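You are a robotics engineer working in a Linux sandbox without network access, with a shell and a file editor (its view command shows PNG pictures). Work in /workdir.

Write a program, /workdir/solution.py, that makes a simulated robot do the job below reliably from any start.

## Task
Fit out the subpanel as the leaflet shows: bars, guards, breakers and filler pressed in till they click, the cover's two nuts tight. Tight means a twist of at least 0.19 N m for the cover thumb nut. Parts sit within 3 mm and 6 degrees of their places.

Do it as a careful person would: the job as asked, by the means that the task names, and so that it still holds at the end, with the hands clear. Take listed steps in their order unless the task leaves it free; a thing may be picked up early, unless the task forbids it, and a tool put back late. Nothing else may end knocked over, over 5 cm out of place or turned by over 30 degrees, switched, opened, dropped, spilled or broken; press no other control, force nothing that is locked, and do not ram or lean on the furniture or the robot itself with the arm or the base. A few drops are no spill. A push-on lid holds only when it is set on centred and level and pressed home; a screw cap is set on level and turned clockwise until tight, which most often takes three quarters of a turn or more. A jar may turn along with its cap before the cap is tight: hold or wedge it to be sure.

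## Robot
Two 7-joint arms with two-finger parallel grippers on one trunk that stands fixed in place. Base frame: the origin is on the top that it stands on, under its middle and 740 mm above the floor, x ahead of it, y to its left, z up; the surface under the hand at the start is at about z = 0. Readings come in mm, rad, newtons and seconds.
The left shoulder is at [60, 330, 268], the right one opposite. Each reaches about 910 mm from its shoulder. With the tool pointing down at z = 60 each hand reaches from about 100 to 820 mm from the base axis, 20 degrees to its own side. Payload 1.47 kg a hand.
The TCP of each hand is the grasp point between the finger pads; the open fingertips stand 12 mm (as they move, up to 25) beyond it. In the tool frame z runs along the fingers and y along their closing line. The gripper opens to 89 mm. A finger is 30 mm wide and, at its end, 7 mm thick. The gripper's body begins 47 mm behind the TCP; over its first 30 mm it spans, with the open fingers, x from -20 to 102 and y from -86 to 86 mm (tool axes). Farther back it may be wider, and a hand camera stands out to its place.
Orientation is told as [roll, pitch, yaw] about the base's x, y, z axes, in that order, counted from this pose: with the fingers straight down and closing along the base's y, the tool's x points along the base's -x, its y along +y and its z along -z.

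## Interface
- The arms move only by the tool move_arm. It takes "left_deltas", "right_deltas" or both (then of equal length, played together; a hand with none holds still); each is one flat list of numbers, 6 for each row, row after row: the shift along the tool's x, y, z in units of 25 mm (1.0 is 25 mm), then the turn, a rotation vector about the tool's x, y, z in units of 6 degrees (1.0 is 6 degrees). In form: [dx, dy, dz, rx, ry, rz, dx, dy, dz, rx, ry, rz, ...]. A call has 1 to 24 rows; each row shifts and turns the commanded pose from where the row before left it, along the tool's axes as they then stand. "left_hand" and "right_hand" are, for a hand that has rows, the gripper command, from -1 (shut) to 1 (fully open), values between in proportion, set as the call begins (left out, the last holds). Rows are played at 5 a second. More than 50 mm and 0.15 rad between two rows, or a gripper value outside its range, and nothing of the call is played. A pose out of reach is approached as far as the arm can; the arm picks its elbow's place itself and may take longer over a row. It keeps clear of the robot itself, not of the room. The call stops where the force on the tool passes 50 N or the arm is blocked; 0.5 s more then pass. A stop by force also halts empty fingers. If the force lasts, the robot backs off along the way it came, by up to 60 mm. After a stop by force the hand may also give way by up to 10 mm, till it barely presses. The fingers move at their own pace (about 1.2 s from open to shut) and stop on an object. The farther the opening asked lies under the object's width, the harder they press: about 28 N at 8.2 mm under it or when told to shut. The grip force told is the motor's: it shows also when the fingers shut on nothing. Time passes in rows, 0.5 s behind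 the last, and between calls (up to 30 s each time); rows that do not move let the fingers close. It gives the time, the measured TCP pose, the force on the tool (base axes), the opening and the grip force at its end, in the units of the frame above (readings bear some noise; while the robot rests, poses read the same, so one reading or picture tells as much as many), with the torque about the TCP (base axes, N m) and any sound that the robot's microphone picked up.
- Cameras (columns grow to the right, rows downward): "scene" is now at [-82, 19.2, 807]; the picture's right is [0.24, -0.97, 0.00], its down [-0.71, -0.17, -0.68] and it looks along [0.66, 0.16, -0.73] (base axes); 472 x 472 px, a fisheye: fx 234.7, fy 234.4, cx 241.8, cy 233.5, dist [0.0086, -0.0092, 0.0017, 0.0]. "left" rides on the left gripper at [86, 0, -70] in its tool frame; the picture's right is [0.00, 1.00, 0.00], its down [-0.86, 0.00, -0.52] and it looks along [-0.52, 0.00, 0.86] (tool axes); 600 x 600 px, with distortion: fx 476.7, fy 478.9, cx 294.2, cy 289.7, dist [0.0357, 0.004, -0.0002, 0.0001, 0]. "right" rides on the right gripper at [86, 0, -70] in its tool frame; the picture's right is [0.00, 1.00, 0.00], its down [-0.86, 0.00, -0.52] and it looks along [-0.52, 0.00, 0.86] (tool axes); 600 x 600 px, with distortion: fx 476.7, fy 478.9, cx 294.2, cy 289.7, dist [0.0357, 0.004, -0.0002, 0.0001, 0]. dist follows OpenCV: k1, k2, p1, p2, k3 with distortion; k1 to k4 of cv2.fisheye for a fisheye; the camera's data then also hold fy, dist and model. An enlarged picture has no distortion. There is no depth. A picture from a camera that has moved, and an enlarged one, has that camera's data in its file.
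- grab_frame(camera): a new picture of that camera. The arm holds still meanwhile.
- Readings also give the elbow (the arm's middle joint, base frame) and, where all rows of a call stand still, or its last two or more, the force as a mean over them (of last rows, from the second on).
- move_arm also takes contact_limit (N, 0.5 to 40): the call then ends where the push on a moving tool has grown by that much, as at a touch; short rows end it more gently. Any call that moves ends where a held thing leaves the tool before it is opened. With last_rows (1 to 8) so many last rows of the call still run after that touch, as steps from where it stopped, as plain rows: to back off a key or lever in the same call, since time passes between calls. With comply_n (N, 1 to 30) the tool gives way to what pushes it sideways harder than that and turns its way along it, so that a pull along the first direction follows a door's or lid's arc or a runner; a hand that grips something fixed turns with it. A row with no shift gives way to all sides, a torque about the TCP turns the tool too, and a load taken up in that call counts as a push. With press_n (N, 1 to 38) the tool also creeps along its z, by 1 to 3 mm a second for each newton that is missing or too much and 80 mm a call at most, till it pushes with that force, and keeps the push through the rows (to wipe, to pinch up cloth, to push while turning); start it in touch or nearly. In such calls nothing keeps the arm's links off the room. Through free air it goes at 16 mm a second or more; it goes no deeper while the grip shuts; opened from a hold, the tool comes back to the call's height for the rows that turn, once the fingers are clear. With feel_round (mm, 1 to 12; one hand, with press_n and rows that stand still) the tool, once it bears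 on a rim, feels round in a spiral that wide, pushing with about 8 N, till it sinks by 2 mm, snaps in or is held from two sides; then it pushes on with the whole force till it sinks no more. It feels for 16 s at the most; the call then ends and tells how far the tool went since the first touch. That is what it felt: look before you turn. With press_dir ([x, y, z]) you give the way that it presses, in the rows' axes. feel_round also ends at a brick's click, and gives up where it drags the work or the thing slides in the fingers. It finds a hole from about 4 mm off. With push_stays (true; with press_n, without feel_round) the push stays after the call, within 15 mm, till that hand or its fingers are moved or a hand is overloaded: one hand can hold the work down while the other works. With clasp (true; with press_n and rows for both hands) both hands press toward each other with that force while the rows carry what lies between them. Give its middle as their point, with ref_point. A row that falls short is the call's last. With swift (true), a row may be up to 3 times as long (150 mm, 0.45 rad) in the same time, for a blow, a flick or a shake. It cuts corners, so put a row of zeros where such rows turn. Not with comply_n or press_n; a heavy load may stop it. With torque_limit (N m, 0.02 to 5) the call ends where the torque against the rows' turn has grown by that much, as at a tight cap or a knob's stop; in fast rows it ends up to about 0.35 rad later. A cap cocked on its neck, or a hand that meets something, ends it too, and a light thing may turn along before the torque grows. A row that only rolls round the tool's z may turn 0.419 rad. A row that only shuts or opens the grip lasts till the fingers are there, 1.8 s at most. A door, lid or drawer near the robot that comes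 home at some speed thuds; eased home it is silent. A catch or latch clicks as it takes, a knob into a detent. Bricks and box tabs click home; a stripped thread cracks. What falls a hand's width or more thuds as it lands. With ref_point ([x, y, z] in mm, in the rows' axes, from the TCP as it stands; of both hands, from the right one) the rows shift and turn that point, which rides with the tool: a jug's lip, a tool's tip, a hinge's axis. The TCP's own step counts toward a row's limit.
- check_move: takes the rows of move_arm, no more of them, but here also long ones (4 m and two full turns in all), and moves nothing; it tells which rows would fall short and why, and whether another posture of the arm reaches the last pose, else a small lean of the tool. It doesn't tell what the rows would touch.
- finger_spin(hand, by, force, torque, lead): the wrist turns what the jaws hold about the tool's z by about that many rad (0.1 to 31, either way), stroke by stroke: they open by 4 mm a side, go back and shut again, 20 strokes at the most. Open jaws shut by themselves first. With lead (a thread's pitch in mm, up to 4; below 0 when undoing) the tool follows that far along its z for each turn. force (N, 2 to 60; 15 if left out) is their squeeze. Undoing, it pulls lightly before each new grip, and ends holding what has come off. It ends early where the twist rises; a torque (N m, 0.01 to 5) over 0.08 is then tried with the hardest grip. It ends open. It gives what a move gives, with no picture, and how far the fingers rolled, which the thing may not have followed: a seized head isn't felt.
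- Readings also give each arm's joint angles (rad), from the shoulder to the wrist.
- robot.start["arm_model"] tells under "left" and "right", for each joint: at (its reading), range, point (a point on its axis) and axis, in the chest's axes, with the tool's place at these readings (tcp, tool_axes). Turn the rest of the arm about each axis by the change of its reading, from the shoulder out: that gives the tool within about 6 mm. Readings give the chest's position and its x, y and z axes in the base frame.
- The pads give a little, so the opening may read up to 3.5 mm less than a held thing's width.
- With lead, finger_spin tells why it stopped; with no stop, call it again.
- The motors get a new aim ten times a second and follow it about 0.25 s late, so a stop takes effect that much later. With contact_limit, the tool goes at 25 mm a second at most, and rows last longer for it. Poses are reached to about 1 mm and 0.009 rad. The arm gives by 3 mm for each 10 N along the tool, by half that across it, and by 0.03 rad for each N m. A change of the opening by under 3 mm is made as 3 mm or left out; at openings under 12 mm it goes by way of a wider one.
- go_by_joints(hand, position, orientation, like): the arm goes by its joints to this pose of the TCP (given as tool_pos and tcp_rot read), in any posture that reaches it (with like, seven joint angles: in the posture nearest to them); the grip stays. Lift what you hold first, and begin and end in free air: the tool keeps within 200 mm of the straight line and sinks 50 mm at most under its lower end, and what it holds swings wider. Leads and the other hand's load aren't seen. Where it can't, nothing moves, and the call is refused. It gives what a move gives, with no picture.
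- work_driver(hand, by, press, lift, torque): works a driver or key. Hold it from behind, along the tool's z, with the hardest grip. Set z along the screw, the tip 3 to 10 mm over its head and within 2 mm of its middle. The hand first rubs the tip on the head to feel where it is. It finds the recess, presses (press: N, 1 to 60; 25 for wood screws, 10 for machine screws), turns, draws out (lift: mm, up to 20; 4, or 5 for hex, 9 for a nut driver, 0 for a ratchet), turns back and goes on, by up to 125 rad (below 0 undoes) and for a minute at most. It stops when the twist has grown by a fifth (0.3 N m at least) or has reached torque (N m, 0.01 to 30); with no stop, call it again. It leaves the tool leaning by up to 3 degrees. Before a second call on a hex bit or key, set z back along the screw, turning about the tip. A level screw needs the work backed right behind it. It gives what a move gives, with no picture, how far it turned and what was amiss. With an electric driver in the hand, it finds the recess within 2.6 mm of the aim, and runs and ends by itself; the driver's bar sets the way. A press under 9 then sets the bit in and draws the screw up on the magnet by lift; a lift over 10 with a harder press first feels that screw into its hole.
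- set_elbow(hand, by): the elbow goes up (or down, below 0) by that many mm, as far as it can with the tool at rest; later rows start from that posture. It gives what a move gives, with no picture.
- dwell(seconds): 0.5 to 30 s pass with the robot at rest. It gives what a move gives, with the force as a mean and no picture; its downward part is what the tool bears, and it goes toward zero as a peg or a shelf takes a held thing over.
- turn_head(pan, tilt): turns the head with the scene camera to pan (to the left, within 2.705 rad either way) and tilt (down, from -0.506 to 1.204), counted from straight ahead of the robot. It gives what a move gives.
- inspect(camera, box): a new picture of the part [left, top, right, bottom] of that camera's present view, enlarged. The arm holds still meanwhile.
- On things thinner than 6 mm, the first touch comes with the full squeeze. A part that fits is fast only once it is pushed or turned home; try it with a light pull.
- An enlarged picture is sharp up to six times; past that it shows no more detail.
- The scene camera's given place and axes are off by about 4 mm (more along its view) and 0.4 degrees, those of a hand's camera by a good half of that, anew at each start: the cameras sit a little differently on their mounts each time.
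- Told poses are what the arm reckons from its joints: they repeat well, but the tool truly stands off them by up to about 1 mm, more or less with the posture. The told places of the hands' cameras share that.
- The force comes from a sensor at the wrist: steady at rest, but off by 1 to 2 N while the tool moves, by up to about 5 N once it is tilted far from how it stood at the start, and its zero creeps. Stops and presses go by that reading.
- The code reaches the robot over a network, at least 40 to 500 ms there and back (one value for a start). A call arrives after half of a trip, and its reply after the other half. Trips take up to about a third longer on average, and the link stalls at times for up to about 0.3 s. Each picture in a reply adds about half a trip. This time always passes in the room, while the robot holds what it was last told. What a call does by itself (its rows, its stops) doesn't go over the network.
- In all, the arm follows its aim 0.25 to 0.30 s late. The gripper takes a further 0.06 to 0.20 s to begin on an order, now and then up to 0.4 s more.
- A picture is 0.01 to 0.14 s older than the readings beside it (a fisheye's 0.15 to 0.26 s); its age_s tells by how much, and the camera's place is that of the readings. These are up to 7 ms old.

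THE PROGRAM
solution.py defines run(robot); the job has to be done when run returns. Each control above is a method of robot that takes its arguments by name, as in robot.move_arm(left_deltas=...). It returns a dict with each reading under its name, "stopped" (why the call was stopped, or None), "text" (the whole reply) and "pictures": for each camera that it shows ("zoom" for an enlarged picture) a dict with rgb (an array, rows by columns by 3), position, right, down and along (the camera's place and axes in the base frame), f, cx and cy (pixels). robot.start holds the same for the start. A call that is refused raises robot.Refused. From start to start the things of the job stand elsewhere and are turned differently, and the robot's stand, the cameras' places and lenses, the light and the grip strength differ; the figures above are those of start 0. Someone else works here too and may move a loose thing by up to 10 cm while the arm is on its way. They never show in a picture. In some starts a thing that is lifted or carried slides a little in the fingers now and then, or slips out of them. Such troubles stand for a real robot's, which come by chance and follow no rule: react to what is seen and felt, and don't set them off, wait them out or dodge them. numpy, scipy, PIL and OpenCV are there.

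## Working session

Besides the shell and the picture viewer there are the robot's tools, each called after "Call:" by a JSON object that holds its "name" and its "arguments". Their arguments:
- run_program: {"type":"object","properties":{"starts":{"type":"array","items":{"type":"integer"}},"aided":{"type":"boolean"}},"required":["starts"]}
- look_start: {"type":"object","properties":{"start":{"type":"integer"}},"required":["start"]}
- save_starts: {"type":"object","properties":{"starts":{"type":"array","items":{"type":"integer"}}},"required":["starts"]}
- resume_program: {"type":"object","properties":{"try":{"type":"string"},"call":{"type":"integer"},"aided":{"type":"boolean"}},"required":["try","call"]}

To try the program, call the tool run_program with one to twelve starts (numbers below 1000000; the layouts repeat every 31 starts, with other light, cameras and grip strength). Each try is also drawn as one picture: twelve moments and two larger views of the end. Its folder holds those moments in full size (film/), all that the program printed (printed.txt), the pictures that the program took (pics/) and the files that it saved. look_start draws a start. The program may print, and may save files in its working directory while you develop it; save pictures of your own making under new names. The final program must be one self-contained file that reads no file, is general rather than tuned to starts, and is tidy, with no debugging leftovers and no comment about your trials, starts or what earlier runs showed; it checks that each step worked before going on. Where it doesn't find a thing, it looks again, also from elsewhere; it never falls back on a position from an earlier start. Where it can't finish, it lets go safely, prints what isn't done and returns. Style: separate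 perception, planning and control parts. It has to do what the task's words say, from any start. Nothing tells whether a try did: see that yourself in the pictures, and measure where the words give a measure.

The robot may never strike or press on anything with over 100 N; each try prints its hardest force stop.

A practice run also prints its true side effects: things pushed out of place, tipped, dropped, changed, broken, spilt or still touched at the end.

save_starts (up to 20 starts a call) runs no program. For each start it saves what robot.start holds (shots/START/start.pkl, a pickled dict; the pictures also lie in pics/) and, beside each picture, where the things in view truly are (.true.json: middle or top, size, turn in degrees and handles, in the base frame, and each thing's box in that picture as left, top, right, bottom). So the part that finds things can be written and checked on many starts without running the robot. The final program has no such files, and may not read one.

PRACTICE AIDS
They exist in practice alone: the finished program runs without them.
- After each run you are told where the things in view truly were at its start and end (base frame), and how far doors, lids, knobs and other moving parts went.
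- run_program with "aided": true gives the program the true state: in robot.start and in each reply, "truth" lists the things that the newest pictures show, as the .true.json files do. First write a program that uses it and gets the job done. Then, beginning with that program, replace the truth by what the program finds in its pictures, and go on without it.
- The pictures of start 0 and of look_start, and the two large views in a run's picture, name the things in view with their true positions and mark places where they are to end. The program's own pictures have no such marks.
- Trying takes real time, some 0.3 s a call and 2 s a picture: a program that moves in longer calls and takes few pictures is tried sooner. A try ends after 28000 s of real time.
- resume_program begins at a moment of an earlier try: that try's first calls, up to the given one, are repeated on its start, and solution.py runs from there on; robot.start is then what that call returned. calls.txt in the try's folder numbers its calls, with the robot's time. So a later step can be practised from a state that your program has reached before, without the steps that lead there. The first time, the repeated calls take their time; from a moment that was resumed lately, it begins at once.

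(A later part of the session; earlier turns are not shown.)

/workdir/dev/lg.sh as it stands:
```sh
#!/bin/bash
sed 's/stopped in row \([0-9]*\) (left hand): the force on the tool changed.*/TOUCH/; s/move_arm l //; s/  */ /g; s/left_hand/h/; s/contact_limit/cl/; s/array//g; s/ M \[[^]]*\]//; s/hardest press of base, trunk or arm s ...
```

```bash
cd /workdir; sed -n 255,285p src/f_planner.py; cat src/b_models.py
```

```text
    def route(self, side, tool, joints, goal, width, load=None, may_rise=True):
        """A way from a pose to somewhere straight over the goal; load: a held thing, with its pose in the tool's frame."""
        relief, arm, width = Relief(self.world), self.arms[side], 5 * round(width / 5)
        cloud = np.vstack(gripper_points(min(width + 4, WIDEST)) + ((swept(load),) if load else ()))

        def headroom(postures):
            points = apply_each(arm.forward(postures)[0], cloud)
            return np.min([relief.over(points, 14).min(1) - 15, self.link_room(side, postures, relief) - 5,
                           self.self_room(side, postures, width) - 10], 0)

        def free(a, b):
            room = headroom(np.linspace(a, b, 4 + int(np.abs(b - a).max() / 0.05)))
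            return room.min() >= min(0, room[0], room[-1]) - 1

        def lifted(shaft, height):
            points = apply(shaft[0][0], cloud)
            by = max(height - points[:, 2].min(), min(130 - points[:, 2].min(), 20 - relief.over(points, 14).min()))
            return shaft[int(np.clip(math.ceil(by / 10), 0, len(shaft) - 1))]

        targets = [target[0] for target, awkward in (self.reach(side, goal, relief, width, rise) for rise in (70, 20)) if np.isfinite(awkward[0])]
        if not targets:
            return None
        up, down = self.shaft(side, tool, joints, width)[:None if may_rise else 1], self.shaft(side, goal, targets[0], width)

        def along(path, start, end):
            stages = [stage for p, q in zip(path, path[1:]) for stage in self.stages(side, p, q)]
            return Route(start, list(zip(list(arm.forward(stages)[0][:-1]) + [end], stages)))

        for height in (80, 125, 180, 250, 320):
            (start, a), (end, b) = lifted(up, height), lifted(down, height)


# =============================================================================
# Models: the subpanel, its parts, the leaflet's steps and the gripper.
# The box's x runs to the robot's right and its y away from the robot.
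# =============================================================================

SIDES = (-1, 1)


def span(half, middle=0.0):
    return middle - half, middle + half


def ring(middle, radius, normal, sides=10):
    """The rim of a hole, as lines drawn on a face."""
    spoke = radius * np.roll(normal, 1)
    points = [middle + apply(turn(normal, 2 * math.pi * k / sides), spoke) for k in range(sides)]
    return [(points[k - 1], points[k], normal) for k in range(sides)]


class Kind:
    """A sort of thing: how it looks, how it can lie, and between which faces it can be pinched.

    painted: (paint, solid) pairs.
    ups: those of its axes that can point up when it lies still; so many of the first are the usual ones.
    repeat: how often it looks the same in a full turn about its z.
    pinches: (axis, block): the block's two faces across that axis take the fingers.
    flips: axes about which half a turn leaves its outline nearly the same.
    """

    def __init__(self, name, painted, ups=(Z,), usual=1, repeat=1, pinches=(), flips=(), marks=(), piece=6.0):
        self.name, self.usual, self.repeat, self.pinches = name, usual, repeat, pinches
        self.paints = [paint for paint, _ in painted]
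        self.shape = Shape([solid for _, solid in painted], piece, marks)
        self.middle = (self.shape.low + self.shape.high) / 2
        self.radius = norm(self.shape.corners - self.middle).max()
        self.twins = [turn(Z, 2 * math.pi * k / repeat) for k in range(repeat)]
        self.flips = [pose(self.middle) @ turn(axis, math.pi) @ pose(-self.middle) for axis in flips]
        self.rests = [self.grounded(turn(X, math.pi) if up[2] < 0 else turn(np.cross(up, Z), math.pi / 2)) for up in ups]

    def grounded(self, T):
        """A pose turned like this one, in which the thing lies on the table over the origin."""
        middle = apply(T, self.middle)
        return shift(-middle[0], -middle[1], -apply(T, self.shape.corners)[:, 2].min()) @ T

    def rest_of(self, T):
        """The number of the rest that a thing in this pose is nearest to."""
        return int(np.argmax([max((T @ twin)[2, :3] @ rest[2, :3] for twin in self.twins) for rest in self.rests]))


def breaker(name, half, body, handle, button=False):
    foot = [(-half, 14), (half, 14)] + [(s * (half - inset), z) for s in SIDES for inset, z in ((0, 2.5), (2.3, 0))]
    casing, nose = block(span(half), span(36), (14, 44), 1.2), block(span(half), span(21), (44, 64), 1.2)
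    lever = block(span(half - 3), (-2, 7), (64, 73), 1.2)
    painted = [(body, extrude(1, (-36, 13.8), foot)), (body, extrude(1, (18.2, 36), foot)),
               (body, casing), (body, nose), (handle, lever)]
    if button:
        painted.append(("button", block(span(5), (9.5, 17.5), (64, 67), 0.6)))
    whole = block(span(half), span(36), (0, 44))
    pinches = [(1, whole), (1, nose), (0, whole), (0, block(span(half), span(21), (0, 64)))]
    pinches += [(2, block(span(half - 2), ys, (0, top))) for ys, top in (((-21, -2), 64), ((-2, 7), 73), ((-36, -22), 44), ((22, 36), 44))]
    return Kind(name, painted, (Z, X, -X, Y, -Y), 3, 1, pinches, [Z])


def bar(name, screws, paint):
    body, places = block(span(7 * screws + 1), span(6.5), (0, 16), 1.2), 14 * np.arange(screws) - 7 * (screws - 1)
    heads = [lathe(x, 0, [(3.9, 16), (3.9, 16.9)], 10) for x in places]
    holes = [line for x in places for s in SIDES for line in ring((x, s * 6.5, 8), 2.1, s * Y, 8)]
    return Kind(name, [(paint, solid) for solid in [body] + heads], (Z, Y, X, -Z), 2, 2, [(axis, body) for axis in range(3)], [X], holes)


def tray(x, y, inner, floor, top, wall, lead, deep):
    """A holder on its pedestal: four walls, each with a sloping lead-in."""
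    def section(middle, half, s):
        return [(middle + s * (half + out), z) for out, z in ((0, floor), (wall, floor), (wall, top), (lead, top), (0, top - deep))]
    solids = [block(span(inner[0] + wall, x), span(inner[1] + wall, y), (4, floor), 1)]
    for s in SIDES:
        solids += [extrude(0, span(inner[0], x), section(y, inner[1], s)),
                   extrude(1, span(inner[1] + wall, y), section(x, inner[0], s))]
    return solids


def bay(number):
    return (number - 4.5) * 25.4


RIM, PLATE = 66.0, 4.0  # the height of the box, and the thickness of its cover
HOLDERS, LUGS, STUDS = [(35, -66), (-60, 66)], [(30, 66), (75, 66)], [(116, 56), (-116, -70)]


def box():
    solids = [block(span(131), span(91), (0, 4))]
    for s in SIDES:
        solids += [block(span(135), (s * 91, s * 95), (0, RIM + 0.3)), block((s * 131, s * 135), span(91), (0, RIM + 0.3)),
                   block((s * 135, s * 157), span(11), (0, 3))]
    solids += tray(0, 0, (101.9, 36.6), 19, 30, 5, 2, 3)
    solids += [extrude(1, span(36.6), [(bay(k + 0.5) + dx, z) for dx, z in ((-2.45, 19), (2.45, 19), (0, 21.6))]) for k in range(2, 8)]
    solids += [extrude(0, span(7, bay(k)), [(14.75, 19), (17.25, 19), (17.25, 28), (16, 31), (14.75, 28)]) for k in range(1, 9)]
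    for (x, y), half in zip(HOLDERS, (36.5, 50.5)):
        solids += tray(x, y, (half, 7), 37, 41, 3.5, 1.8, 2)
    for x, y in LUGS:
        solids += [block(span(12, x), span(12, y), (4, 39), 1),
                   np.vstack([block(span(a, x), span(b, y), (39, top)) for a, b, top in ((7, 5, 51), (5, 7, 51), (5, 5, 53))])]
    for x, y in STUDS:
        solids += [lathe(x, y, [(7, 4), (7, RIM)]), lathe(x, y, [(3, RIM), (3, 82), (2, 83)])]
    return Kind("box", [("steel", solid) for solid in solids], piece=7.93)


def cover():
    plate = [block(span(137), (s * 22.2, s * 97), (0, PLATE)) for s in SIDES]
    plate += [block((s * 103, s * 137), span(22.2), (0, PLATE)) for s in SIDES]
    handle = block(span(28), (-50, -38), (PLATE - 2, 22), 2)
    marks = [line for x, y in STUDS for line in ring((x, y, PLATE), 4, Z, 12)]
    return Kind("cover", [("grey", solid) for solid in plate] + [("dark", handle)], pinches=[(1, handle)], marks=marks, piece=9.0)


def guard():
    walls = [block(span(11), (s * 7.4, s * 11), (0, 15)) for s in SIDES] + [block((s * 7.4, s * 11), span(7.4), (0, 15)) for s in SIDES]
    painted = [("yellow", solid) for solid in walls + [block(span(11), span(11), (15, 19), 0.9)]]
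    return Kind("guard", painted, (Z, X, -Z), 1, 4, [(axis, block(span(11), span(11), (0, 19))) for axis in (0, 1)], piece=5.0)


def nut():
    painted = [("brass", lathe(0, 0, [(12, 4.5), (12, 14)], 24)), ("brass", lathe(0, 0, [(7.7, 0), (7.7, 4.5)], 20))]
    pinches = [(1, block(span(4), span(12), (4.5, 14))), (2, block(span(6), span(6), (0, 14)))]
    return Kind("nut", painted, (Z, X, -Z), 1, 36, pinches, marks=ring((0, 0, 0), 4, -Z) + ring((0, 0, 14), 4, Z))


def filler():
    plug, handle = block(span(10.5), span(21.6), (0, 6)), block(span(6), span(16), (8, 18), 1.2)
    painted = [("dark", plug), ("dark", block(span(12), span(26), (6, 8))), ("dark", handle)]
    pinches = [(axis, solid) for axis in (0, 1) for solid in (handle, block(span(12), span(26), (4, 10)))]
    return Kind("filler", painted, (Z, X, -Z), 1, 2, pinches, piece=5.0)


BOX, COVER, GUARD, NUT, FILLER = box(), cover(), guard(), nut(), filler()
GROUND_BAR, NEUTRAL_BAR = BARS = bar("ground bar", 5, "brass"), bar("neutral bar", 7, "silver")
MAIN = breaker("main breaker", 25, "dark", "white")
BLUE = breaker("blue breaker", 12, "dark", "blue")
RED = breaker("red breaker", 12, "grey", "red")
FAULT = breaker("ground fault breaker", 12, "white", "dark", button=True)
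SLIM_BREAKERS = [BLUE, RED, FAULT]  # these differ in little but their colours
BREAKERS = [MAIN] + SLIM_BREAKERS
LEAFLET = Kind("leaflet", [("white", extrude(0, span(210), [(-96, 0), (-93, 0), (10, 265), (13, 265)])),
                           ("grey", block(span(210), (-92, 96), (0, 3)))], piece=20.0)
COLUMN = Kind("arm's foot", [("white", lathe(0, 0, [(64, 0), (64, 12)])), ("white", lathe(0, 0, [(50, 12), (50, 330)])),
                             ("white", block((-112, -50), span(22), (15, 70)))], piece=50.0)
MAST = Kind("mast", [("grey", lathe(0, 0, [(51, 0), (51, 50)])), ("dark", block((-70, 78), span(27), (50, 130))),
                     ("dark", np.vstack([lathe(-5, 0, [(24, 130)]), lathe(-85, 0, [(24, 850)])]))], piece=100.0)
PARTS = [GROUND_BAR, NEUTRAL_BAR, GUARD, MAIN, BLUE, RED, FAULT, NUT, FILLER]

WIDEST = 89.0
CAMERA = pose((86, 0, -70), turn(Y, -0.5434)[:3, :3] @ turn(Z, math.pi / 2)[:3, :3])  # in the tool's frame
PAD = 15.5  # half the width of a finger


def fingertip(width):
    """How far the fingertips stand beyond the TCP at this opening."""
    return math.sqrt(55 ** 2 - (width / 2 - 8.9) ** 2) - 29.5


def fingers(width):
    tip, inner = fingertip(width), width / 2
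    solids = []
    for s in SIDES:
        solids += [block(span(PAD), (s * inner, s * (inner + 7)), (tip - 42, tip)),
                   block(span(8.5), (s * (inner + 7), s * (inner + 13)), (tip - 46, tip - 10))]
    return solids


def hand(width):
    """The gripper behind its fingers, with its camera."""
    tip, inner = fingertip(width), width / 2
    link = [(inner + 5, tip - 42), (inner + 16, tip - 42), (inner + 38, tip - 65), (inner + 48, tip - 76), (inner + 36, tip - 86), (inner, tip - 70)]
    camera = block((73, 117), span(14), (-100, -62))
    return [extrude(0, span(12), [(s * y, z) for y, z in link]) for s in SIDES] + [
        np.vstack([block(span(22), span(50), (-60, -47)), block(span(38), span(45), (-150, -130))]),
        block((-58, -32), span(16), (-120, -82)), camera, np.vstack([block((80, 95), span(8), (-100, -85)), block((30, 40), span(8), (-135, -120))])]


def about_pads(T):
    """A motion about the middle of the pads, in the tool's frame."""
    return shift(z=15) @ T @ shift(z=-15)


def hanging(position, yaw, lean=0.0):
    """A tool pose with the camera toward yaw; lean tips the fingers toward the camera's side."""
    return pose(position) @ turn(Z, yaw) @ turn(X, math.pi) @ turn(Y, lean)


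Grip = namedtuple("Grip", "tool width")  # the tool's pose in the thing's frame, and the thing's width there
Step = namedtuple("Step", "name kind seat grips aside", defaults=[0])  # aside: 1 if its only neighbour is on its left


def from_above(width, tip, places, yaws=(0, math.pi)):
    """Grips with the fingertips at this height of a part, which leave them room at its seat."""
    return [Grip(hanging((x, y, tip + fingertip(width)), yaw), width) for x, y in places for yaw in yaws]


def leaflet_steps():
    along_bar = from_above(13, 6, [(x, 0) for x in (0, -10, 10, -20, 20)])
    steps = [Step(kind.name, kind, shift(*at, 37), along_bar) for kind, at in zip(BARS, HOLDERS)]
    steps += [Step(f"{which} guard", GUARD, shift(*at, 39), from_above(22, 5, [(0, 0)], (math.pi / 2, -math.pi / 2)))
              for which, at in zip(("left", "right"), LUGS)]
    steps += [Step(f"{kind.name} in bay {int(n)}", kind, shift(bay(n), 0, 19), from_above(42, 46, [(5 * aside, 0)]), aside)
              for kind, n, aside in ((MAIN, 1.5, 0), (BLUE, 3, 1), (BLUE, 6, 0), (RED, 4, 1), (RED, 5, 0), (FAULT, 7, 1))]
    steps += [Step(COVER.name, COVER, shift(z=RIM), from_above(12, 6.5, [(0, -44)]))]
    steps += [Step(f"{which} nut", NUT, shift(*at, RIM + PLATE), from_above(24, 3.5, [(0, 0)], np.arange(4) * math.pi / 2))
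              for which, at in zip(("far", "near"), STUDS)]
    return steps + [Step(FILLER.name, FILLER, shift(bay(8), 0, RIM), from_above(32, 9.5, [(4.5, 0)]), 1)]
```

```bash
cd /workdir; for s in 45 46 47 48 49 50 51 56 63 66 71 72; do echo "== $s"; dev/lg.sh 034_start$s | grep "MOVE.*final\|TOUCH [TF]\|PRINT [a-z]\|SHORT\|snap" | sed 's/\[\([0-9]*\) [0-9]*s [0-9]*\]/\1/; s/MOVE \(.*\) \(left\|right\) from.* r\([0-9]\) final.*/\n\1 \2 r\3:/; s/TOUCH True \[ *[^ ]* *[^ ]* *\([^ ]*\) *\] \(.\).*/T\1/; s/TOUCH False \[ *[^ ]* *[^ ]* *\([^ ]*\) *\] \(.\).*/t\1/; s/.*F \[ *[^ ]* *[^ ]* *\([^ ]*\) *\].*snap.*/snap\1/; s/^[0-9]* //' | tr '\n' ' ' | sed 's/  /\n/g' | cut -c1-260; echo; done
```

```text
== 45
T2.77 T3.98
ground bar left r0: T4.41 T3.37
neutral bar left r2: PRINT neutral bar: the part slipped out of the fingers
neutral bar left r2:
guard left r0: 

== 46
T5.34 T3.52
ground bar left r0: T3.93 T1.45 snap24.5 T2.64
neutral bar left r2:
guard left r0:
guard left r0: 

== 47
PRINT ground bar: the part has moved PRINT ground bar: the robot refused a move: it found no way there; nothing moved T5.03 T3.24 T4.1
ground bar left r0: T3.64 T1.91 snap21.6 T3.39 T2.9
neutral bar right r2: T3.88 T2.23 snap27.4
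guard left r0: T14.78 T4.25 T2.85 snap18.3
guard left r0: T4.09
main breaker left r0: T5.51
blue breaker left r0: 

== 48
T3.18 T3.76
ground bar left r0: T4.38 T1.48 snap17. T2.62
neutral bar right r2: T3.29 T1.56 snap19.9
guard left r0: T3.49 t1.9 snap25.8 T3.75
guard left r0: T14.11 T4.42 T2.3 snap15.9 T3.38
main breaker left r0: PRINT main breaker in bay 1: the part slipped out of the fingers PRINT main breaker in bay 1: the part isn't in sight PRINT main breaker in bay 1: the part isn't in sight T4.97 T4.05
blue breaker left r0: PRINT blue breaker in bay 3: the part slipped out of the fingers
blue breaker left r0: T4.31
blue breaker left r0: 

== 49
T1.99 T3.4
ground bar left r0: T4.66 t0.57 snap20.4 t1.29
neutral bar left r2: snap-1.7 T4.18
guard right r0: T2.94 T2.83 snap20.4
guard left r0: T14.98 T3.86 T0.84 snap15.9 T3.81 T4.31
main breaker left r0: T4.24 snap28.4 T3.66
blue breaker left r0: T4.21
blue breaker left r0: T4.99
red breaker left r0: 

== 50
T2.44 T4.5
ground bar left r0: T5.83 T2.19 snap16.7 T3.36
neutral bar left r2: T4.16 T1.67 snap27.9 T3.9
guard left r0: T4.36 T2.76 snap25.
guard left r0: T4.8 T2.79 snap24.2 T4.02
main breaker left r0: t4.76 snap15.6 T4.26
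blue breaker left r0: t4.62 snap18.7 T3.29
blue breaker left r0: PRINT blue breaker in bay 6: the part slipped out of the fingers T5.19 T3.82
blue breaker left r0: t5.08 snap15.8 T5.4 T5.2 T3.96
red breaker left r0: PRINT red breaker in bay 4: the part slipped out of the fingers T4.02
red breaker left r0: T4.33
red breaker left r0: T4.64
ground fault breaker left r0: 

== 51
T4.4 T3.93 T4.48
ground bar right r0: T2.64 t1.67 snap17. T3.68
neutral bar right r2: T3.27 PRINT neutral bar: a move fell short by 11 mm PRINT neutral bar: there is no way to take the part PRINT neutral bar: there is no way to take the part PRINT neutral bar: there is no way to take the part PRINT neutral bar: there is no
guard left r0: T15.48 T14.36 T15.84 T4.04 T3.24 snap20.4
guard left r0: T14.93 T16.24 T15.64 T4.47 snap10.6 T4.21
main breaker left r0: T4.81 snap22.6 T4.84
blue breaker left r0: T4.83 snap23.1 T4.7
blue breaker left r0: T4.28 snap21.1
red breaker left r0: T4.67 snap26.2 T3.95
red breaker left r0: SHORT 19 t-1.13 T3.34 snap31.3 T4.21
ground fault breaker left r0: 

== 56
PRINT ground bar: the part has moved T1.91 T4.71
ground bar left r0: T3.96 T1.32 snap36. T2.74 T3.69
neutral bar left r2: T3.86
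neutral bar left r2: T4.68 T1.32 snap21.9
guard left r0: T3.62 T2.45 snap23.
guard left r0: T3.62 T2.73 snap22.2 T4.09
main breaker left r0: t4.18 snap26.8 T4.3
blue breaker left r0: t4.47 snap21.1 T4.13
blue breaker left r0: T4.14 snap21.7 T5.14 T4.48
red breaker left r0: T4.5 snap22.3 T4.02
red breaker left r0: SHORT 19 t-0.46 T2.38 snap34.7 T4.32
ground fault breaker left r0: T4.97 snap28.7
cover left r0: 

== 63
T2.98 T4.42
ground bar left r0: T4.32 T1.72 snap36.5 T3.02 T4.12
neutral bar left r2: T3.64
neutral bar left r2: T4.13 T1.48 snap21.1
guard left r0: T3.77 T2.51 snap22.4
guard left r0: T14. T3.81 T2.38 snap19.6 T4.08 T4.43
main breaker left r0: T4.71 snap32.6 T4.08
blue breaker left r0: T4.14 snap20.3 T4.1
blue breaker left r0: T4.01 snap20.9 T4.74
red breaker left r0: T4.33 snap22. T3.67
red breaker left r0: SHORT 19 t0.99 T2.38 snap20.7 T4.74
ground fault breaker left r0: T4.9 snap27.1
cover left r0: T4.18
nut left r0: PRINT far nut: the robot refused a move: it found no way there; nothing moved
nut left r0: T10.94
nut left r0: T9.25 PRINT near nut: the part doesn't go home
nut left r0: PRINT near nut: the part slipped out of the fingers 

== 66
T3.98 T3.29 PRINT ground bar: the box can't be seen from enough sides PRINT ground bar: the box can't be seen from enough sides PRINT ground bar: the box can't be seen from enough sides PRINT ground bar: the box can't be seen from enough sides PRINT ground bar
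neutral bar left r0: T4.11 T1.6 snap22.9
guard left r0: T14.36 T3.66 T2.7 snap21.7 T3.18
guard left r0: T15.47 T15.22 T15.15 T14.63 T15.27 T4.25 T2.63 snap23.9 PRINT main breaker in bay 1: the part has moved T4.51
main breaker left r0: t3.78 snap33.9 T4.92
blue breaker left r0: T4.71 snap11.4 T4.09
blue breaker left r0: T4.28 snap28.6
red breaker left r0: T4.26 snap20.9 T4.44
red breaker left r0: SHORT 20 t-1.17 T2.65 snap24.1 T4.15
ground fault breaker left r0: T4.66 snap21.2
cover left r0: T3.99
nut left r0: T8.89
nut left r0: PRINT near nut: the part slipped out of the fingers
nut left r0:
filler left r0: 

== 71
T2.36 T3.56
ground bar left r0: T4.26 T1.6 snap19.9 T3.48
neutral bar left r2: T4.17 T1.58 snap20.5
guard left r0: T4.37 T2.86 snap28.7
guard left r0: T8.02 T4.39 T3.03 snap31.6 T3.87
main breaker left r0: T4.79 snap29.1 T2.7
blue breaker left r0: T4.5 snap27.4 T3.91
blue breaker left r0: T4.8 snap28.1 T3.58
red breaker left r0: T4.74 snap21.6 T4.17
red breaker left r0: SHORT 19 t1.32 T2.6 snap22.5 T3.59
ground fault breaker left r0: T5.06 snap30.1
cover left r0: T3.71
nut left r0: PRINT far nut: the robot refused a move: it found no way there; nothing moved T2.29
nut left r0: T9.51
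nut left r0: PRINT near nut: the part has moved T3.74
nut left r0: T12.56
filler left r0: 

== 72
t0.6 PRINT ground bar: the part has moved T2.71 T8.23
ground bar left r0: T5.19 T2.86 PRINT ground bar: the part doesn't go home PRINT ground bar: something is in the way T4.37
ground bar right r0: T5.93 T3.43 PRINT ground bar: the part doesn't go home PRINT ground bar: something is in the way
ground bar left r0: T6.89 T2.98 PRINT ground bar: the part doesn't go home PRINT ground bar: a move fell short by 10 mm PRINT ground bar: the part slipped out of the fingers PRINT ground bar: the part isn't in sight T3.01
neutral bar left r2: T6.36 T1.66 snap19.6
guard left r0: T4.24 T2.34 snap31.4
guard left r0: T4.4 T2.61 snap21.7 T4.57
main breaker left r0: T4.35 snap25.7 T4.2
blue breaker left r0: PRINT blue breaker in bay 3: the part slipped out of the fingers T4.44
blue breaker left r0: T4.65 snap19. T3.93
blue breaker left r0: t4.1 snap20.3 T3.46
red breaker left r0: T4.79 snap21.6 T4.18
red breaker left r0: SHORT 19 t-0.64 T2.66 snap32.7 T5.06 T4.44
ground fault breaker left r0: T4.94 snap19.6
cover left r0: T3.33
nut left r0:
nut left r0:
filler left r0: 
```

```bash
cd /workdir; dev/lg.sh 034_start72 | sed -n '/FOUND/,/STEP neutral/p' | grep -v identify | cut -c1-230
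```

```text
[51 121s 456] FOUND Counter({'blue breaker': 2, 'red breaker': 2, 'guard': 2, 'nut': 2, 'cover': 1, 'ground bar': 1, 'filler': 1, 'neutral bar': 1, 'ground fault breaker': 1, 'main breaker': 1})
[51 121s 456] STEP ground bar
[53 121s 483] MOVE ground bar left from [163.96 345.4 6.5 ] r1 rest 2 lean -0>90 w 16/30 to [284.23 819.32 36. ]
[54 130s 489] {'h': -0.33} p [407.6 651. 275.4] F [-0.8 -0.2 0. ] w 29.9 
[58 138s 509] {'cl': 8} p [198. 353.4 48.4] F [-0.3 0.6 0.1] w 29.9 
[59 138s 510] pregrasp ground bar [-0.98 0.03 0.76 -0.01 0.01 0.03] sup 0.83 seen 40
[59 138s 511] pregrasp ground bar [ 0.03 0.93 0.2 -0.01 0. 0.02] sup 0.77 seen 40
[61 141s 517] {'cl': 8} p [197.6 353.9 29.8] F [-0.2 0.7 -0.1] w 29.9 
[62 143s 521] {'h': -0.91} p [197.5 354. 29.8] F [-0.3 0.6 0.1] w 16.1 
[69 160s 580] {'cl': 8} p [261. 823.7 83.3] F [-1.8 -0.9 -0.5] w 16.1 
[70 160s 582] in hand ground bar [-0.15 0.04 -0.26 0.31 -5.07 -2.96] sup 0.26 seen 41 [0.24 0.17 0.3 ]
[70 160s 583] in hand ground bar [ -2.76 -0.07 -4.51 0.37 -16.69 -3.44] sup 0.36 seen 30 [0.27 0.21 1.75]
[71 163s 593] {'cl': 3} p [261.1 824.1 68.6] F [-1.6 -0.9 -0.3] w 16.1 
[71 163s 593] TOUCH False [-0.08 0.71 0.6 ] False
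[72 164s 597] {'h': -0.33} p [261. 824.1 68.6] F [-1.5 -0.8 0. ] w 29.9 
[73 166s 601] STEP ground bar
[75 166s 613] MOVE ground bar left from [280. 812. 36.] r2 rest 0 lean 60>-30 w 13/27 to [248. 812. 0.]
[81 180s 645] {'cl': 8} p [267.9 790.9 108.9] F [-1. -1.1 1.2] w 29.9 
[82 180s 647] pregrasp ground bar [ 0.58 -0.93 0.03 -0.02 0.02 0.8 ] sup 0.19 seen 41
[82 180s 647] pregrasp ground bar [10.22 -7.23 0.04 -0.02 0.01 -2.83] sup 0.22 seen 47
[82 180s 647] pregrasp ground bar [ 0.56 0.82 0.01 0.01 -0.01 0.47] sup 0.18 seen 26
[82 180s 647] PRINT ground bar: the part has moved
[83 184s 659] {'h': 1.0} p [267.8 790.7 108.6] F [-1. -0.9 1.2] w 88.9 
[89 188s 683] reviewed [280. 812. 36.] [('blue breaker', 1, ([342.95, 741.96, 12. ])), ('red breaker', 1, ([449.14, 737.97, 12. ])), ('blue breaker', 1, ([427.09, 840.81, 12. ])), ('nut', 0, ([320.58, 870.48, 7. ])), ('ground bar'
[89 188s 683] STEP ground bar
[91 188s 710] MOVE ground bar left from [277.37 814.11 6.5 ] r1 rest 2 lean -7>83 w 16/30 to [282.19 820.16 36. ]
[92 202s 717] {'h': -0.33} p [279.8 774.8 235.6] F [-0.1 -0.1 0.5] w 29.6 
[95 209s 735] {'cl': 8} p [298. 803.6 50. ] F [-0.2 0.9 -0.1] w 29.6 
[96 209s 737] pregrasp ground bar [-0.59 0.58 0.99 0.03 0.05 0.01] sup 0.79 seen 58
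[96 209s 738] pregrasp ground bar [ 0.64 0.67 0.23 0.01 0.03 -0.02] sup 0.75 seen 58
[98 212s 746] {'cl': 8} p [297.6 803.9 30.9] F [-0.2 0.9 -0.2] w 29.6 
[99 214s 752] {'h': -0.91} p [297.6 803.8 31. ] F [-0.3 1.1 -0.2] w 16.1 
[104 226s 798] {'cl': 8} p [256.6 818.9 70.8] F [-1.5 -1.4 -0.2] w 16.1 
[105 226s 801] in hand ground bar [ 0.25 -0.12 0.17 -0.06 -0.23 -0.07] sup 0.76 seen 41 [0.13 0.14 0.29]
[106 227s 806] {'cl': 8} p [255.9 819.4 64.8] F [-1.8 -1.4 -0.1] w 16.1 
[107 230s 813] {'cl': 3} p [256.4 819.3 58.7] F [-1.7 -1.4 0.8] w 16.1 TOUCH
[107 230s 813] TOUCH True [-0.66 0.83 2.71] False
[108 231s 817] {'h': -0.33} p [256.4 819.3 58.6] F [-1.6 -1.3 0.4] w 29.9 
[109 232s 820] STEP ground bar
[111 232s 831] MOVE ground bar left from [280. 812. 36.] r2 rest 0 lean 60>-30 w 13/27 to [248. 812. 0.]
[117 247s 860] {'cl': 8} p [273.4 787.8 108.6] F [-1. -1.2 1.2] w 29.9 
[118 247s 861] pregrasp ground bar [-0.97 -0.69 0.26 -0.05 0.02 0.05] sup 0.68 seen 42
[118 247s 862] pregrasp ground bar [ 0.28 1.09 -0.01 0.05 -0.01 -0.21] sup 0.68 seen 26
[120 252s 874] {'cl': 8} p [272.4 787.5 39.4] F [-0.5 -0.9 1. ] w 29.9 
[121 253s 878] {'h': -0.98} p [272.4 787.6 39.4] F [-0.8 -0.9 1.1] w 13.3 
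[126 267s 926] {'cl': 8} p [245.7 812.3 57. ] F [-0.8 -0.4 -0.2] w 12.7 
[127 268s 930] {'cl': 8} p [245.6 811.7 47.2] F [-0.8 -0.4 -0.2] w 12.7 
[128 268s 934] in hand ground bar [-3.25 -0.13 -1.08 -0.1 -1.86 -0.61] sup 0.65 seen 46 [0.12 0.15 1.03]
[129 269s 938] {'cl': 8} p [243.3 812.9 38.3] F [-0.9 -0.3 0. ] w 12.7 
[130 271s 943] {'cl': 3} p [243.5 812.8 36.3] F [-0.8 -0.5 0.4] w 12.7 TOUCH
[130 271s 943] TOUCH True [0.5 0.62 8.23] False
[131 272s 947] {'h': -0.39} p [243.5 812.8 36.2] F [-0.8 -0.3 0.2] w 26.8 
[132 274s 951] STEP ground bar
[134 274s 955] MOVE ground bar left from [248. 812. 8.45] r0 final lean 0>0 w 13/27 to [263.67 325.87 37. ]
[138 282s 973] {'cl': 8} p [248.1 811.9 52.4] F [-0.4 0.7 -0.3] w 26.8 
[139 282s 976] pregrasp ground bar [-3.96 1.03 0.46 -0. -0.04 -0.35] sup 0.57 seen 70
[139 282s 976] pregrasp ground bar [ 1.12 -0. 0.14 -0. 0. -0.12] sup 0.58 seen 46
[141 285s 983] {'cl': 8} p [244.3 813.1 31.9] F [-0.5 0.6 -0.1] w 26.8 
[142 287s 987] {'h': -0.98} p [244.3 813. 31.9] F [-0.4 0.6 -0.1] w 13.3 
[145 292s 1006] REFUSED go_by_joints it found no way there; nothing moved {'position': ([469.54, 553.16, 201.66]), 'like': ([ 0.35, -0.15, -0.57, 2.44, 1.92, -0.28, 2.03])} [([-0.44, 0.04, -0.23, 2.24, 1.06, 0.23, 1.98])]
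[146 292s 1007] REFUSED go_by_joints it found no way there; nothing moved {'position': ([493.9 , 596.94, 225.53]), 'like': ([ 0.15, -0.11, -0.49, 2.39, 1.7 , -0.15, 2.02])} [([-0.44, 0.04, -0.23, 2.24, 1.06, 0.23, 1.98])]
[152 300s 1039] {'cl': 8} p [263.4 326.3 84.4] F [-0.3 0.7 -0.4] w 12.7 
[153 300s 1041] in hand ground bar [-0.04 -0.24 -0.09 -0.22 1.48 -0.05] sup 0.58 seen 59 [0.1 0.08 0.29]
[153 300s 1041] box fit [ 0.41 -0.18 0.46 -1.46 0.08 -0.46] sup 0.72 seen 461
[157 306s 1060] {'cl': 4} p [264.1 325.5 71. ] F [-0.1 0.3 0.5] w 12.7 TOUCH
[157 306s 1060] TOUCH True [0.31 0.19 5.19] False
[158 307s 1065] {} p [264.1 325. 68.8] F [-0.1 0.8 12.1] w 12.7 
[160 310s 1074] {'h': -0.57} p [264. 325.2 69.1] F [-0.3 0.7 -0.2] w 18.7 
[162 312s 1083] {'h': -1.0} p [263.8 325.3 90.8] F [-0.3 0.5 -0.1] w 0.0 
[164 316s 1094] {'cl': 4} p [263.9 326.4 79. ] F [-0.1 0.7 0.3] w 0.0 TOUCH
[164 316s 1094] TOUCH True [-0.19 0.65 2.86] False
[165 317s 1099] {} p [263.8 326. 78.7] F [-1.8 1.8 19.9] w 0.0 
[166 318s 1103] {} p [263.8 326. 78.7] F [-1.9 -0.4 23.4] w 0.0 
[167 319s 1108] {} p [264. 325.7 78.4] F [-2.3 0.7 36.4] w 0.0 
[168 320s 1112] {} p [264. 325.7 78.4] F [-1.1 0.2 39.7] w 0.0 
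[169 321s 1117] {} p [263.6 325.8 78.5] F [-1.1 0.2 3.8] w 0.0 stopped in row 2 : the force on the tool passed its limit at 55 N (the readings
[172 323s 1128] pregrasp ground bar [-0.12 -0.24 -0.58 -1.94 -1.02 0.1 ] sup 0.54 seen 37
[172 323s 1128] located ground bar 2.0
[172 323s 1128] PRINT ground bar: the part doesn't go home
[172 323s 1128] STEP ground bar
[174 323s 1137] MOVE ground bar left from [263.56 325.61 44.86] r0 rest 0 lean -6>-7 w 72/86 to [248. 92. 0.]
[176 330s 1152] {'h': 0.93} p [263.8 326. 143.1] F [-0.3 0.5 -0.4] w 85.5 
[181 339s 1187] {'cl': 8} p [273.1 326.9 81.8] F [-0.2 1. 0.1] w 85.5 
[182 339s 1190] pregrasp ground bar [-1.11 -0.45 1.15 0.04 0. 6.38] sup 0.57 seen 85
[182 339s 1190] pregrasp ground bar [ 1.38 -0.1 0.35 0.02 0.03 0.23] sup 0.63 seen 61
[184 343s 1203] {'cl': 8} p [272.9 328.6 69.3] F [0.1 2.4 2.6] w 86.3 TOUCH
[185 344s 1207] PRINT ground bar: something is in the way
[186 348s 1221] {'h': 1.0} p [271. 327.7 97.6] F [ 0. 1.2 -0.4] w 88.9 
[188 351s 1238] reviewed [272.02 326.87 64.41] [('ground bar', 0, ([262.45, 325.17, 44.86]))] [('ground bar', [264.0, 337.0, 46.0], 4)]
[188 351s 1238] STEP ground bar
[190 351s 1257] MOVE ground bar left from [262.45 325.17 44.86] r0 rest 0 lean -9>-7 w 13/21 to [248. 92. 0.]
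[191 358s 1266] {'h': -0.53} p [272.3 289.4 235.4] F [-0.3 0. 0.5] w 20.8 
[195 367s 1299] {'cl': 8} p [264.8 299.7 92.9] F [-0.5 1.1 -0.1] w 20.8 
[196 367s 1302] pregrasp ground bar [-0.28 -4.56 0.02 0.02 -0. -1.96] sup 0.37 seen 69
[196 367s 1302] pregrasp ground bar [-12.82 5.97 0.02 0. -0.01 -6.91] sup 0.42 seen 73
[196 367s 1302] pregrasp ground bar [ 1.13 1.62 0.13 -0.02 0. -0.6 ] sup 0.37 seen 45
[198 370s 1312] {'cl': 8} p [263.7 295.3 73. ] F [ 0.1 1.2 -0.1] w 20.8 
[199 371s 1321] {'h': -0.98} p [263.7 295.2 73. ] F [-0.2 0.9 -0.2] w 13.3 
[202 376s 1353] REFUSED go_by_joints it found no way there; nothing moved {'position': ([457.19, 140.27, 275.1 ]), 'like': ([ 0.34, -0.5 , 0.19, 2.63, -0.81, 0.45, -0.58])} [([-0.2 , -0.48, 0.36, 2.61, -1.63, -0.22, -1.27])]
[203 376s 1355] REFUSED go_by_joints it found no way there; nothing moved {'position': ([478.2 , 140.4 , 294.75]), 'like': ([ 0.21, -0.49, 0.23, 2.62, -1.01, 0.29, -0.75])} [([-0.2 , -0.48, 0.36, 2.61, -1.63, -0.22, -1.27])]
[204 376s 1357] REFUSED go_by_joints it found no way there; nothing moved {'position': ([485.61, 139.51, 301.94]), 'like': ([ 0.11, -0.49, 0.26, 2.62, -1.17, 0.16, -0.88])} [([-0.2 , -0.48, 0.36, 2.61, -1.63, -0.22, -1.27])]
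[211 389s 1428] {'cl': 8} p [228.7 112.3 59.1] F [-0.5 0.8 -0.4] w 13.3 
[212 390s 1434] {'cl': 8} p [229. 111.5 53.9] F [ 0.1 0.9 -0.2] w 13.3 
[213 390s 1437] in hand ground bar [ 1.52 -0.35 0.26 0.64 3.15 1.73] sup 0.61 seen 65 [0.22 0.14 0.43]
[214 392s 1445] {'cl': 8} p [227.9 111.8 42.6] F [-0.2 0.8 -0.2] w 13.3 
[215 394s 1453] {'cl': 3} p [227.6 112.2 36.9] F [-0.1 0.9 0.2] w 13.3 TOUCH
[215 394s 1453] TOUCH True [-0.94 1.04 4.37] False
[216 396s 1458] {'h': -0.53} p [227.6 112.2 36.8] F [-0.1 0.9 0. ] w 21.3 
[217 397s 1462] STEP ground bar
[231 428s 1570] calib [ 0.07 -0.64 2.73 -1.92 -0.02 -1.88 -3.19 1.77 0.15] sup 0.65 3 [0.02 0.02 0. 0.31 0.22 0.06]
[231 428s 1570] MOVE ground bar right from [248. 92. 8.45] r0 final lean 0>0 w 13/27 to [263.67 325.87 37. ]
[232 434s 1585] move_arm r {'right_hand': -0.39} p [283.9 282.1 250.4] F [-0.1 1.1 -0.7] w 26.8 
[235 440s 1602] move_arm r {'cl': 8} p [247.9 91.8 52.8] F [-0.2 0.7 -1.2] w 26.8 
[236 440s 1604] pregrasp ground bar [-0.79 0.67 0.42 -0.01 -0.01 0.09] sup 0.50 seen 70
[236 440s 1604] pregrasp ground bar [ 1.94 -1.98 0.32 0.01 0.01 -0.03] sup 0.54 seen 46
[238 443s 1612] move_arm r {'cl': 8} p [247.3 92.6 32.1] F [-0.3 0.6 -0.4] w 26.8 
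[239 445s 1617] move_arm r {'right_hand': -0.98} p [247.3 92.6 32.3] F [-0.3 0.3 -0.4] w 13.3 
[244 456s 1669] move_arm r {'cl': 8} p [263.8 325.6 85. ] F [-0.6 0.7 -0.8] w 12.7 
[245 456s 1672] in hand ground bar [ 0.85 0.04 1.01 -0.13 2.63 -0.09] sup 0.62 seen 57 [0.11 0.08 0.57]
[245 456s 1672] box fit [-0.54 -0.81 0.19 1.01 0.97 2.77] sup 0.70 seen 398
[248 462s 1694] move_arm r {'cl': 4} p [263.6 324.8 72.6] F [-0.4 0.6 -0.3] w 12.7 stopped in row 7 (right hand): the force on the tool changed by as much as was asked; the 
[248 462s 1694] TOUCH True [ 0.44 -0.11 5.93] False
[249 463s 1700] move_arm r {} p [263.3 324.5 72.7] F [1. 3.5 6.2] w 12.7 
[251 465s 1709] move_arm r {'right_hand': -0.57} p [263.3 324.3 72.6] F [-0.3 0.9 -0.7] w 18.7 
[253 468s 1717] move_arm r {'right_hand': -1.0} p [263.7 323.9 94.6] F [-0.5 0.7 -0.9] w 0.0 
[255 472s 1730] move_arm r {'cl': 4} p [263.5 325.9 79.3] F [-0.3 0.3 0.5] w 0.0 stopped in row 10 (right hand): the force on the tool changed by as much as was asked; the
[255 472s 1730] TOUCH True [0.33 0.88 3.43] False
[256 473s 1736] move_arm r {} p [263.6 324. 79.3] F [-0.9 1.2 6.5] w 0.0 
[257 475s 1742] move_arm r {} p [263.5 323.8 79.4] F [ 0.1 2.5 15.4] w 0.0 
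[258 476s 1747] move_arm r {} p [263.5 323.7 79.3] F [-0.7 -0.3 25.7] w 0.0 
[259 477s 1753] move_arm r {} p [263.4 323.5 79.4] F [ 0.7 2.6 32.2] w 0.0 
[260 479s 1758] move_arm r {} p [263.4 323.5 79.7] F [-0.1 0.2 41.1] w 0.0 
[263 481s 1774] pregrasp ground bar [-0.48 0.09 1.51 3.64 0.95 -0.91] sup 0.50 seen 39
[263 481s 1774] located ground bar 3.9
[263 481s 1774] PRINT ground bar: the part doesn't go home
[268 496s 1824] {'h': 1.0} p [ 59.5 830.1 379.7] F [-0.3 0.9 -0.4] w 88.4 
[271 505s 1857] MISS [ 0.07 1.72 -1.03] F [-0.8 -0.2 0.3] 
[289 550s 2020] MISS [-2.01 1.21 -0.62] F [0.1 1.3 0.2] 
[295 562s 2060] STEP ground bar
[297 562s 2070] MOVE ground bar left from [263.21 325.96 47. ] r0 rest 0 lean -1>0 w 72/86 to [248. 92. 0.]
[303 578s 2103] {'cl': 8} p [265.5 325. 84.8] F [-0.2 1.1 0.1] w 88.4 
[304 578s 2105] pregrasp ground bar [ 0.95 -1.59 0.98 -0.02 -0.02 -6.18] sup 0.59 seen 100
[304 578s 2105] pregrasp ground bar [ 0.57 -1.02 -0.19 -0.03 -0.02 0.07] sup 0.63 seen 75
[306 581s 2116] {'cl': 8} p [267.2 321.3 69.2] F [0.3 0.3 2.4] w 88.9 TOUCH
[307 582s 2119] PRINT ground bar: something is in the way
[311 590s 2143] reviewed [266.8 322.94 65.32] [('ground bar', 0, ([264.16, 324.37, 47. ]))] [('ground bar', [264.0, 311.0, 46.0], 4)]
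[311 590s 2143] STEP ground bar
[313 590s 2148] MOVE ground bar left from [264.16 324.37 47. ] r0 final lean -4>0 w 13/21 to [263.67 325.87 37. ]
[314 594s 2155] {'h': -0.53} p [285.4 355.2 235.8] F [ 0. 2.1 -0.7] w 20.8 
[318 603s 2180] {'cl': 8} p [265.3 332.9 94.2] F [-0.3 1.1 0. ] w 20.8 
[319 603s 2182] pregrasp ground bar [-0.22 2.82 0.46 -0.02 -0.02 7. ] sup 0.52 seen 90
[319 603s 2183] pregrasp ground bar [-0.14 -2.14 -0.04 0. -0.02 0.13] sup 0.62 seen 62
[321 607s 2191] {'cl': 8} p [264.7 335.3 71.4] F [-0.1 0.9 -0.1] w 20.8 
[322 608s 2196] {'h': -0.98} p [264.5 335.2 71.4] F [ 0. 0.9 -0.3] w 13.3 
[323 610s 2204] {'cl': 8} p [263.8 335.3 86.9] F [-0.3 1.2 -0.5] w 13.3 
[324 610s 2206] in hand ground bar [ 1.58 -0.08 0.86 -0.09 6.78 0.07] sup 0.62 seen 58 [0.14 0.11 0.62]
[324 610s 2207] box fit [ 0.48 -0.15 0.44 -1.69 -0.35 -0.69] sup 0.68 seen 483
[328 616s 2228] {'cl': 4} p [264. 335.6 73.7] F [-0.1 1. 0. ] w 12.7 TOUCH
[328 616s 2228] TOUCH True [-0.03 0.13 6.89] False
[329 618s 2233] {} p [263.6 335.2 71.1] F [1.1 3.5 9.8] w 12.7 
[331 620s 2242] {'h': -0.57} p [263.6 334.4 71.1] F [-0.1 0.9 0.1] w 18.7 
[333 623s 2249] {'h': -1.0} p [263.7 334.6 93. ] F [-0.2 1. -0.1] w 0.0 
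[335 627s 2259] {'cl': 4} p [264.7 325.4 79.1] F [-0.3 1.2 0.4] w 0.0 TOUCH
[335 627s 2259] TOUCH True [ 0.56 -0.39 2.98] False
[336 628s 2264] {} p [264.6 325.4 78.9] F [ 0.8 2. 17.3] w 0.0 
[337 629s 2267] {} p [264.6 325.5 78.8] F [-0.7 2.4 24. ] w 0.0 
[338 630s 2271] {} p [264.5 325.7 78.6] F [-0.2 0.2 35.3] w 0.0 
[339 631s 2274] {} p [264.3 325.6 78.2] F [-0.6 2.2 42. ] w 0.0 
[340 632s 2277] {} p [264.3 325.7 78.1] F [-1.2 0.2 47.9] w 0.0 
[343 634s 2287] pregrasp ground bar [-0.21 -0.13 2.74 -3.68 -3.33 0.55] sup 0.69 seen 35
[343 634s 2287] located ground bar 5.4
[343 634s 2287] PRINT ground bar: the part doesn't go home
[343 634s 2287] STEP ground bar
[345 634s 2296] MOVE ground bar left from [263.49 325.71 48.16] r0 rest 0 lean -4>-7 w 72/86 to [248. 92. 0.]
[347 641s 2306] {'h': 0.93} p [263.9 325.1 143. ] F [-0.4 1.2 -0.2] w 86.3 
[352 651s 2332] {'cl': 8} p [269.2 326.1 86.8] F [-0.3 1.2 -0.2] w 86.3 
[353 651s 2334] pregrasp ground bar [ 0.83 0.43 -0.26 0. 0.11 -0.48] sup 0.56 seen 85
[353 651s 2334] pregrasp ground bar [ 0.68 0.12 -0.27 0.02 0.1 -0.13] sup 0.54 seen 61
[355 654s 2343] {'cl': 8} p [271.3 326.2 65.4] F [-0.3 -0.4 4.4] w 87.1 
[356 655s 2348] {'h': 0.35} p [273.9 325.6 74.2] F [-0.5 1.6 3.4] w 56.7 stopped in row 1 : the force on the tool passed its limit at 50 N (the readings
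[357 657s 2353] {'h': 0.93} p [273.8 325.4 73. ] F [-0.1 1.1 -0.3] w 86.1 
[358 658s 2355] MISS [ 2.6 -1.28 9.21] F [-0.3 1.4 -0.2] clock: 657.8 | left_tool_pos: [273.2, 325.9, 95.6] | left_tcp_rot: [0.087, -0.071, 3.133] | left_ft_force: [-0.3, 1.4, -0.2] | left_torque: [-0.2, -0.04, -0.03] | left_width
[358 658s 2355] PRINT ground bar: a move fell short by 10 mm
[358 658s 2355] STEP ground bar
[360 658s 2362] MOVE ground bar left from [264.3 326.14 48.16] r0 rest 0 lean 3>0 w 72/86 to [248. 92. 0.]
[366 669s 2388] {'cl': 8} p [266. 326.9 86.7] F [-0.5 1.5 0. ] w 86.1 
[367 669s 2390] pregrasp ground bar [ 0.35 -3.03 0.14 0. 0.1 0.34] sup 0.46 seen 97
[367 669s 2390] pregrasp ground bar [ 1.21 1.6 0.46 -0. 0.05 0.26] sup 0.56 seen 73
[369 673s 2402] {'cl': 8} p [266.4 324.8 66.2] F [-0.2 1. 2.6] w 86.3 
[370 674s 2407] {'h': 0.35} p [266.8 324.7 71.5] F [-3.7 3. 20.4] w 68.9 
[371 676s 2416] {} p [265.8 324.7 104.8] F [-0.4 1.4 -0.3] w 58.5 stopped in row 2 : the held thing left the tool
[371 676s 2416] MISS [ -0.36 0.45 -10.98] F [-0.4 1.4 -0.3] clock: 676.0 | left_tool_pos: [265.8, 324.7, 104.8] | left_tcp_rot: [0.067, 0.054, -3.129] | left_ft_force: [-0.4, 1.4, -0.3] | left_torque: [-0.17, -0.08, -0.05] | left_
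[372 677s 2418] {'h': 0.35} p [266. 325. 104.7] F [-0.2 1.1 -0.4] w 58.5 
[372 677s 2418] PRINT ground bar: the part slipped out of the fingers
[373 681s 2430] {'h': 1.0} p [266. 325. 104.7] F [-0.3 1.1 -0.4] w 88.9 
[376 685s 2445] reviewed [265.8 324.7 104.8] [] [('ground bar', [264.0, 317.0, 46.0], 3)]
[376 685s 2445] STEP ground bar
[399 735s 2629] MISS [ 0.02 -1.81 -1.34] F [-0.3 0.4 -0.3] 
[425 804s 2858] PRINT ground bar: the part isn't in sight
[425 804s 2858] PRINT FAILED ground bar Setback('giving up on the ground bar')
[425 804s 2858] Traceback (most recent call last):
 File "solution.py", line 2303, in work
 try: s.do(s.todo[0])
 ~~~~^^^^^^^^^^^
 File "solution.py", line 2143, in do
 raise Setback(f"giving up on the {step.name}")
<run_path>.Setback: giving up on the ground bar

[425 804s 2858] STEP neutral bar
```

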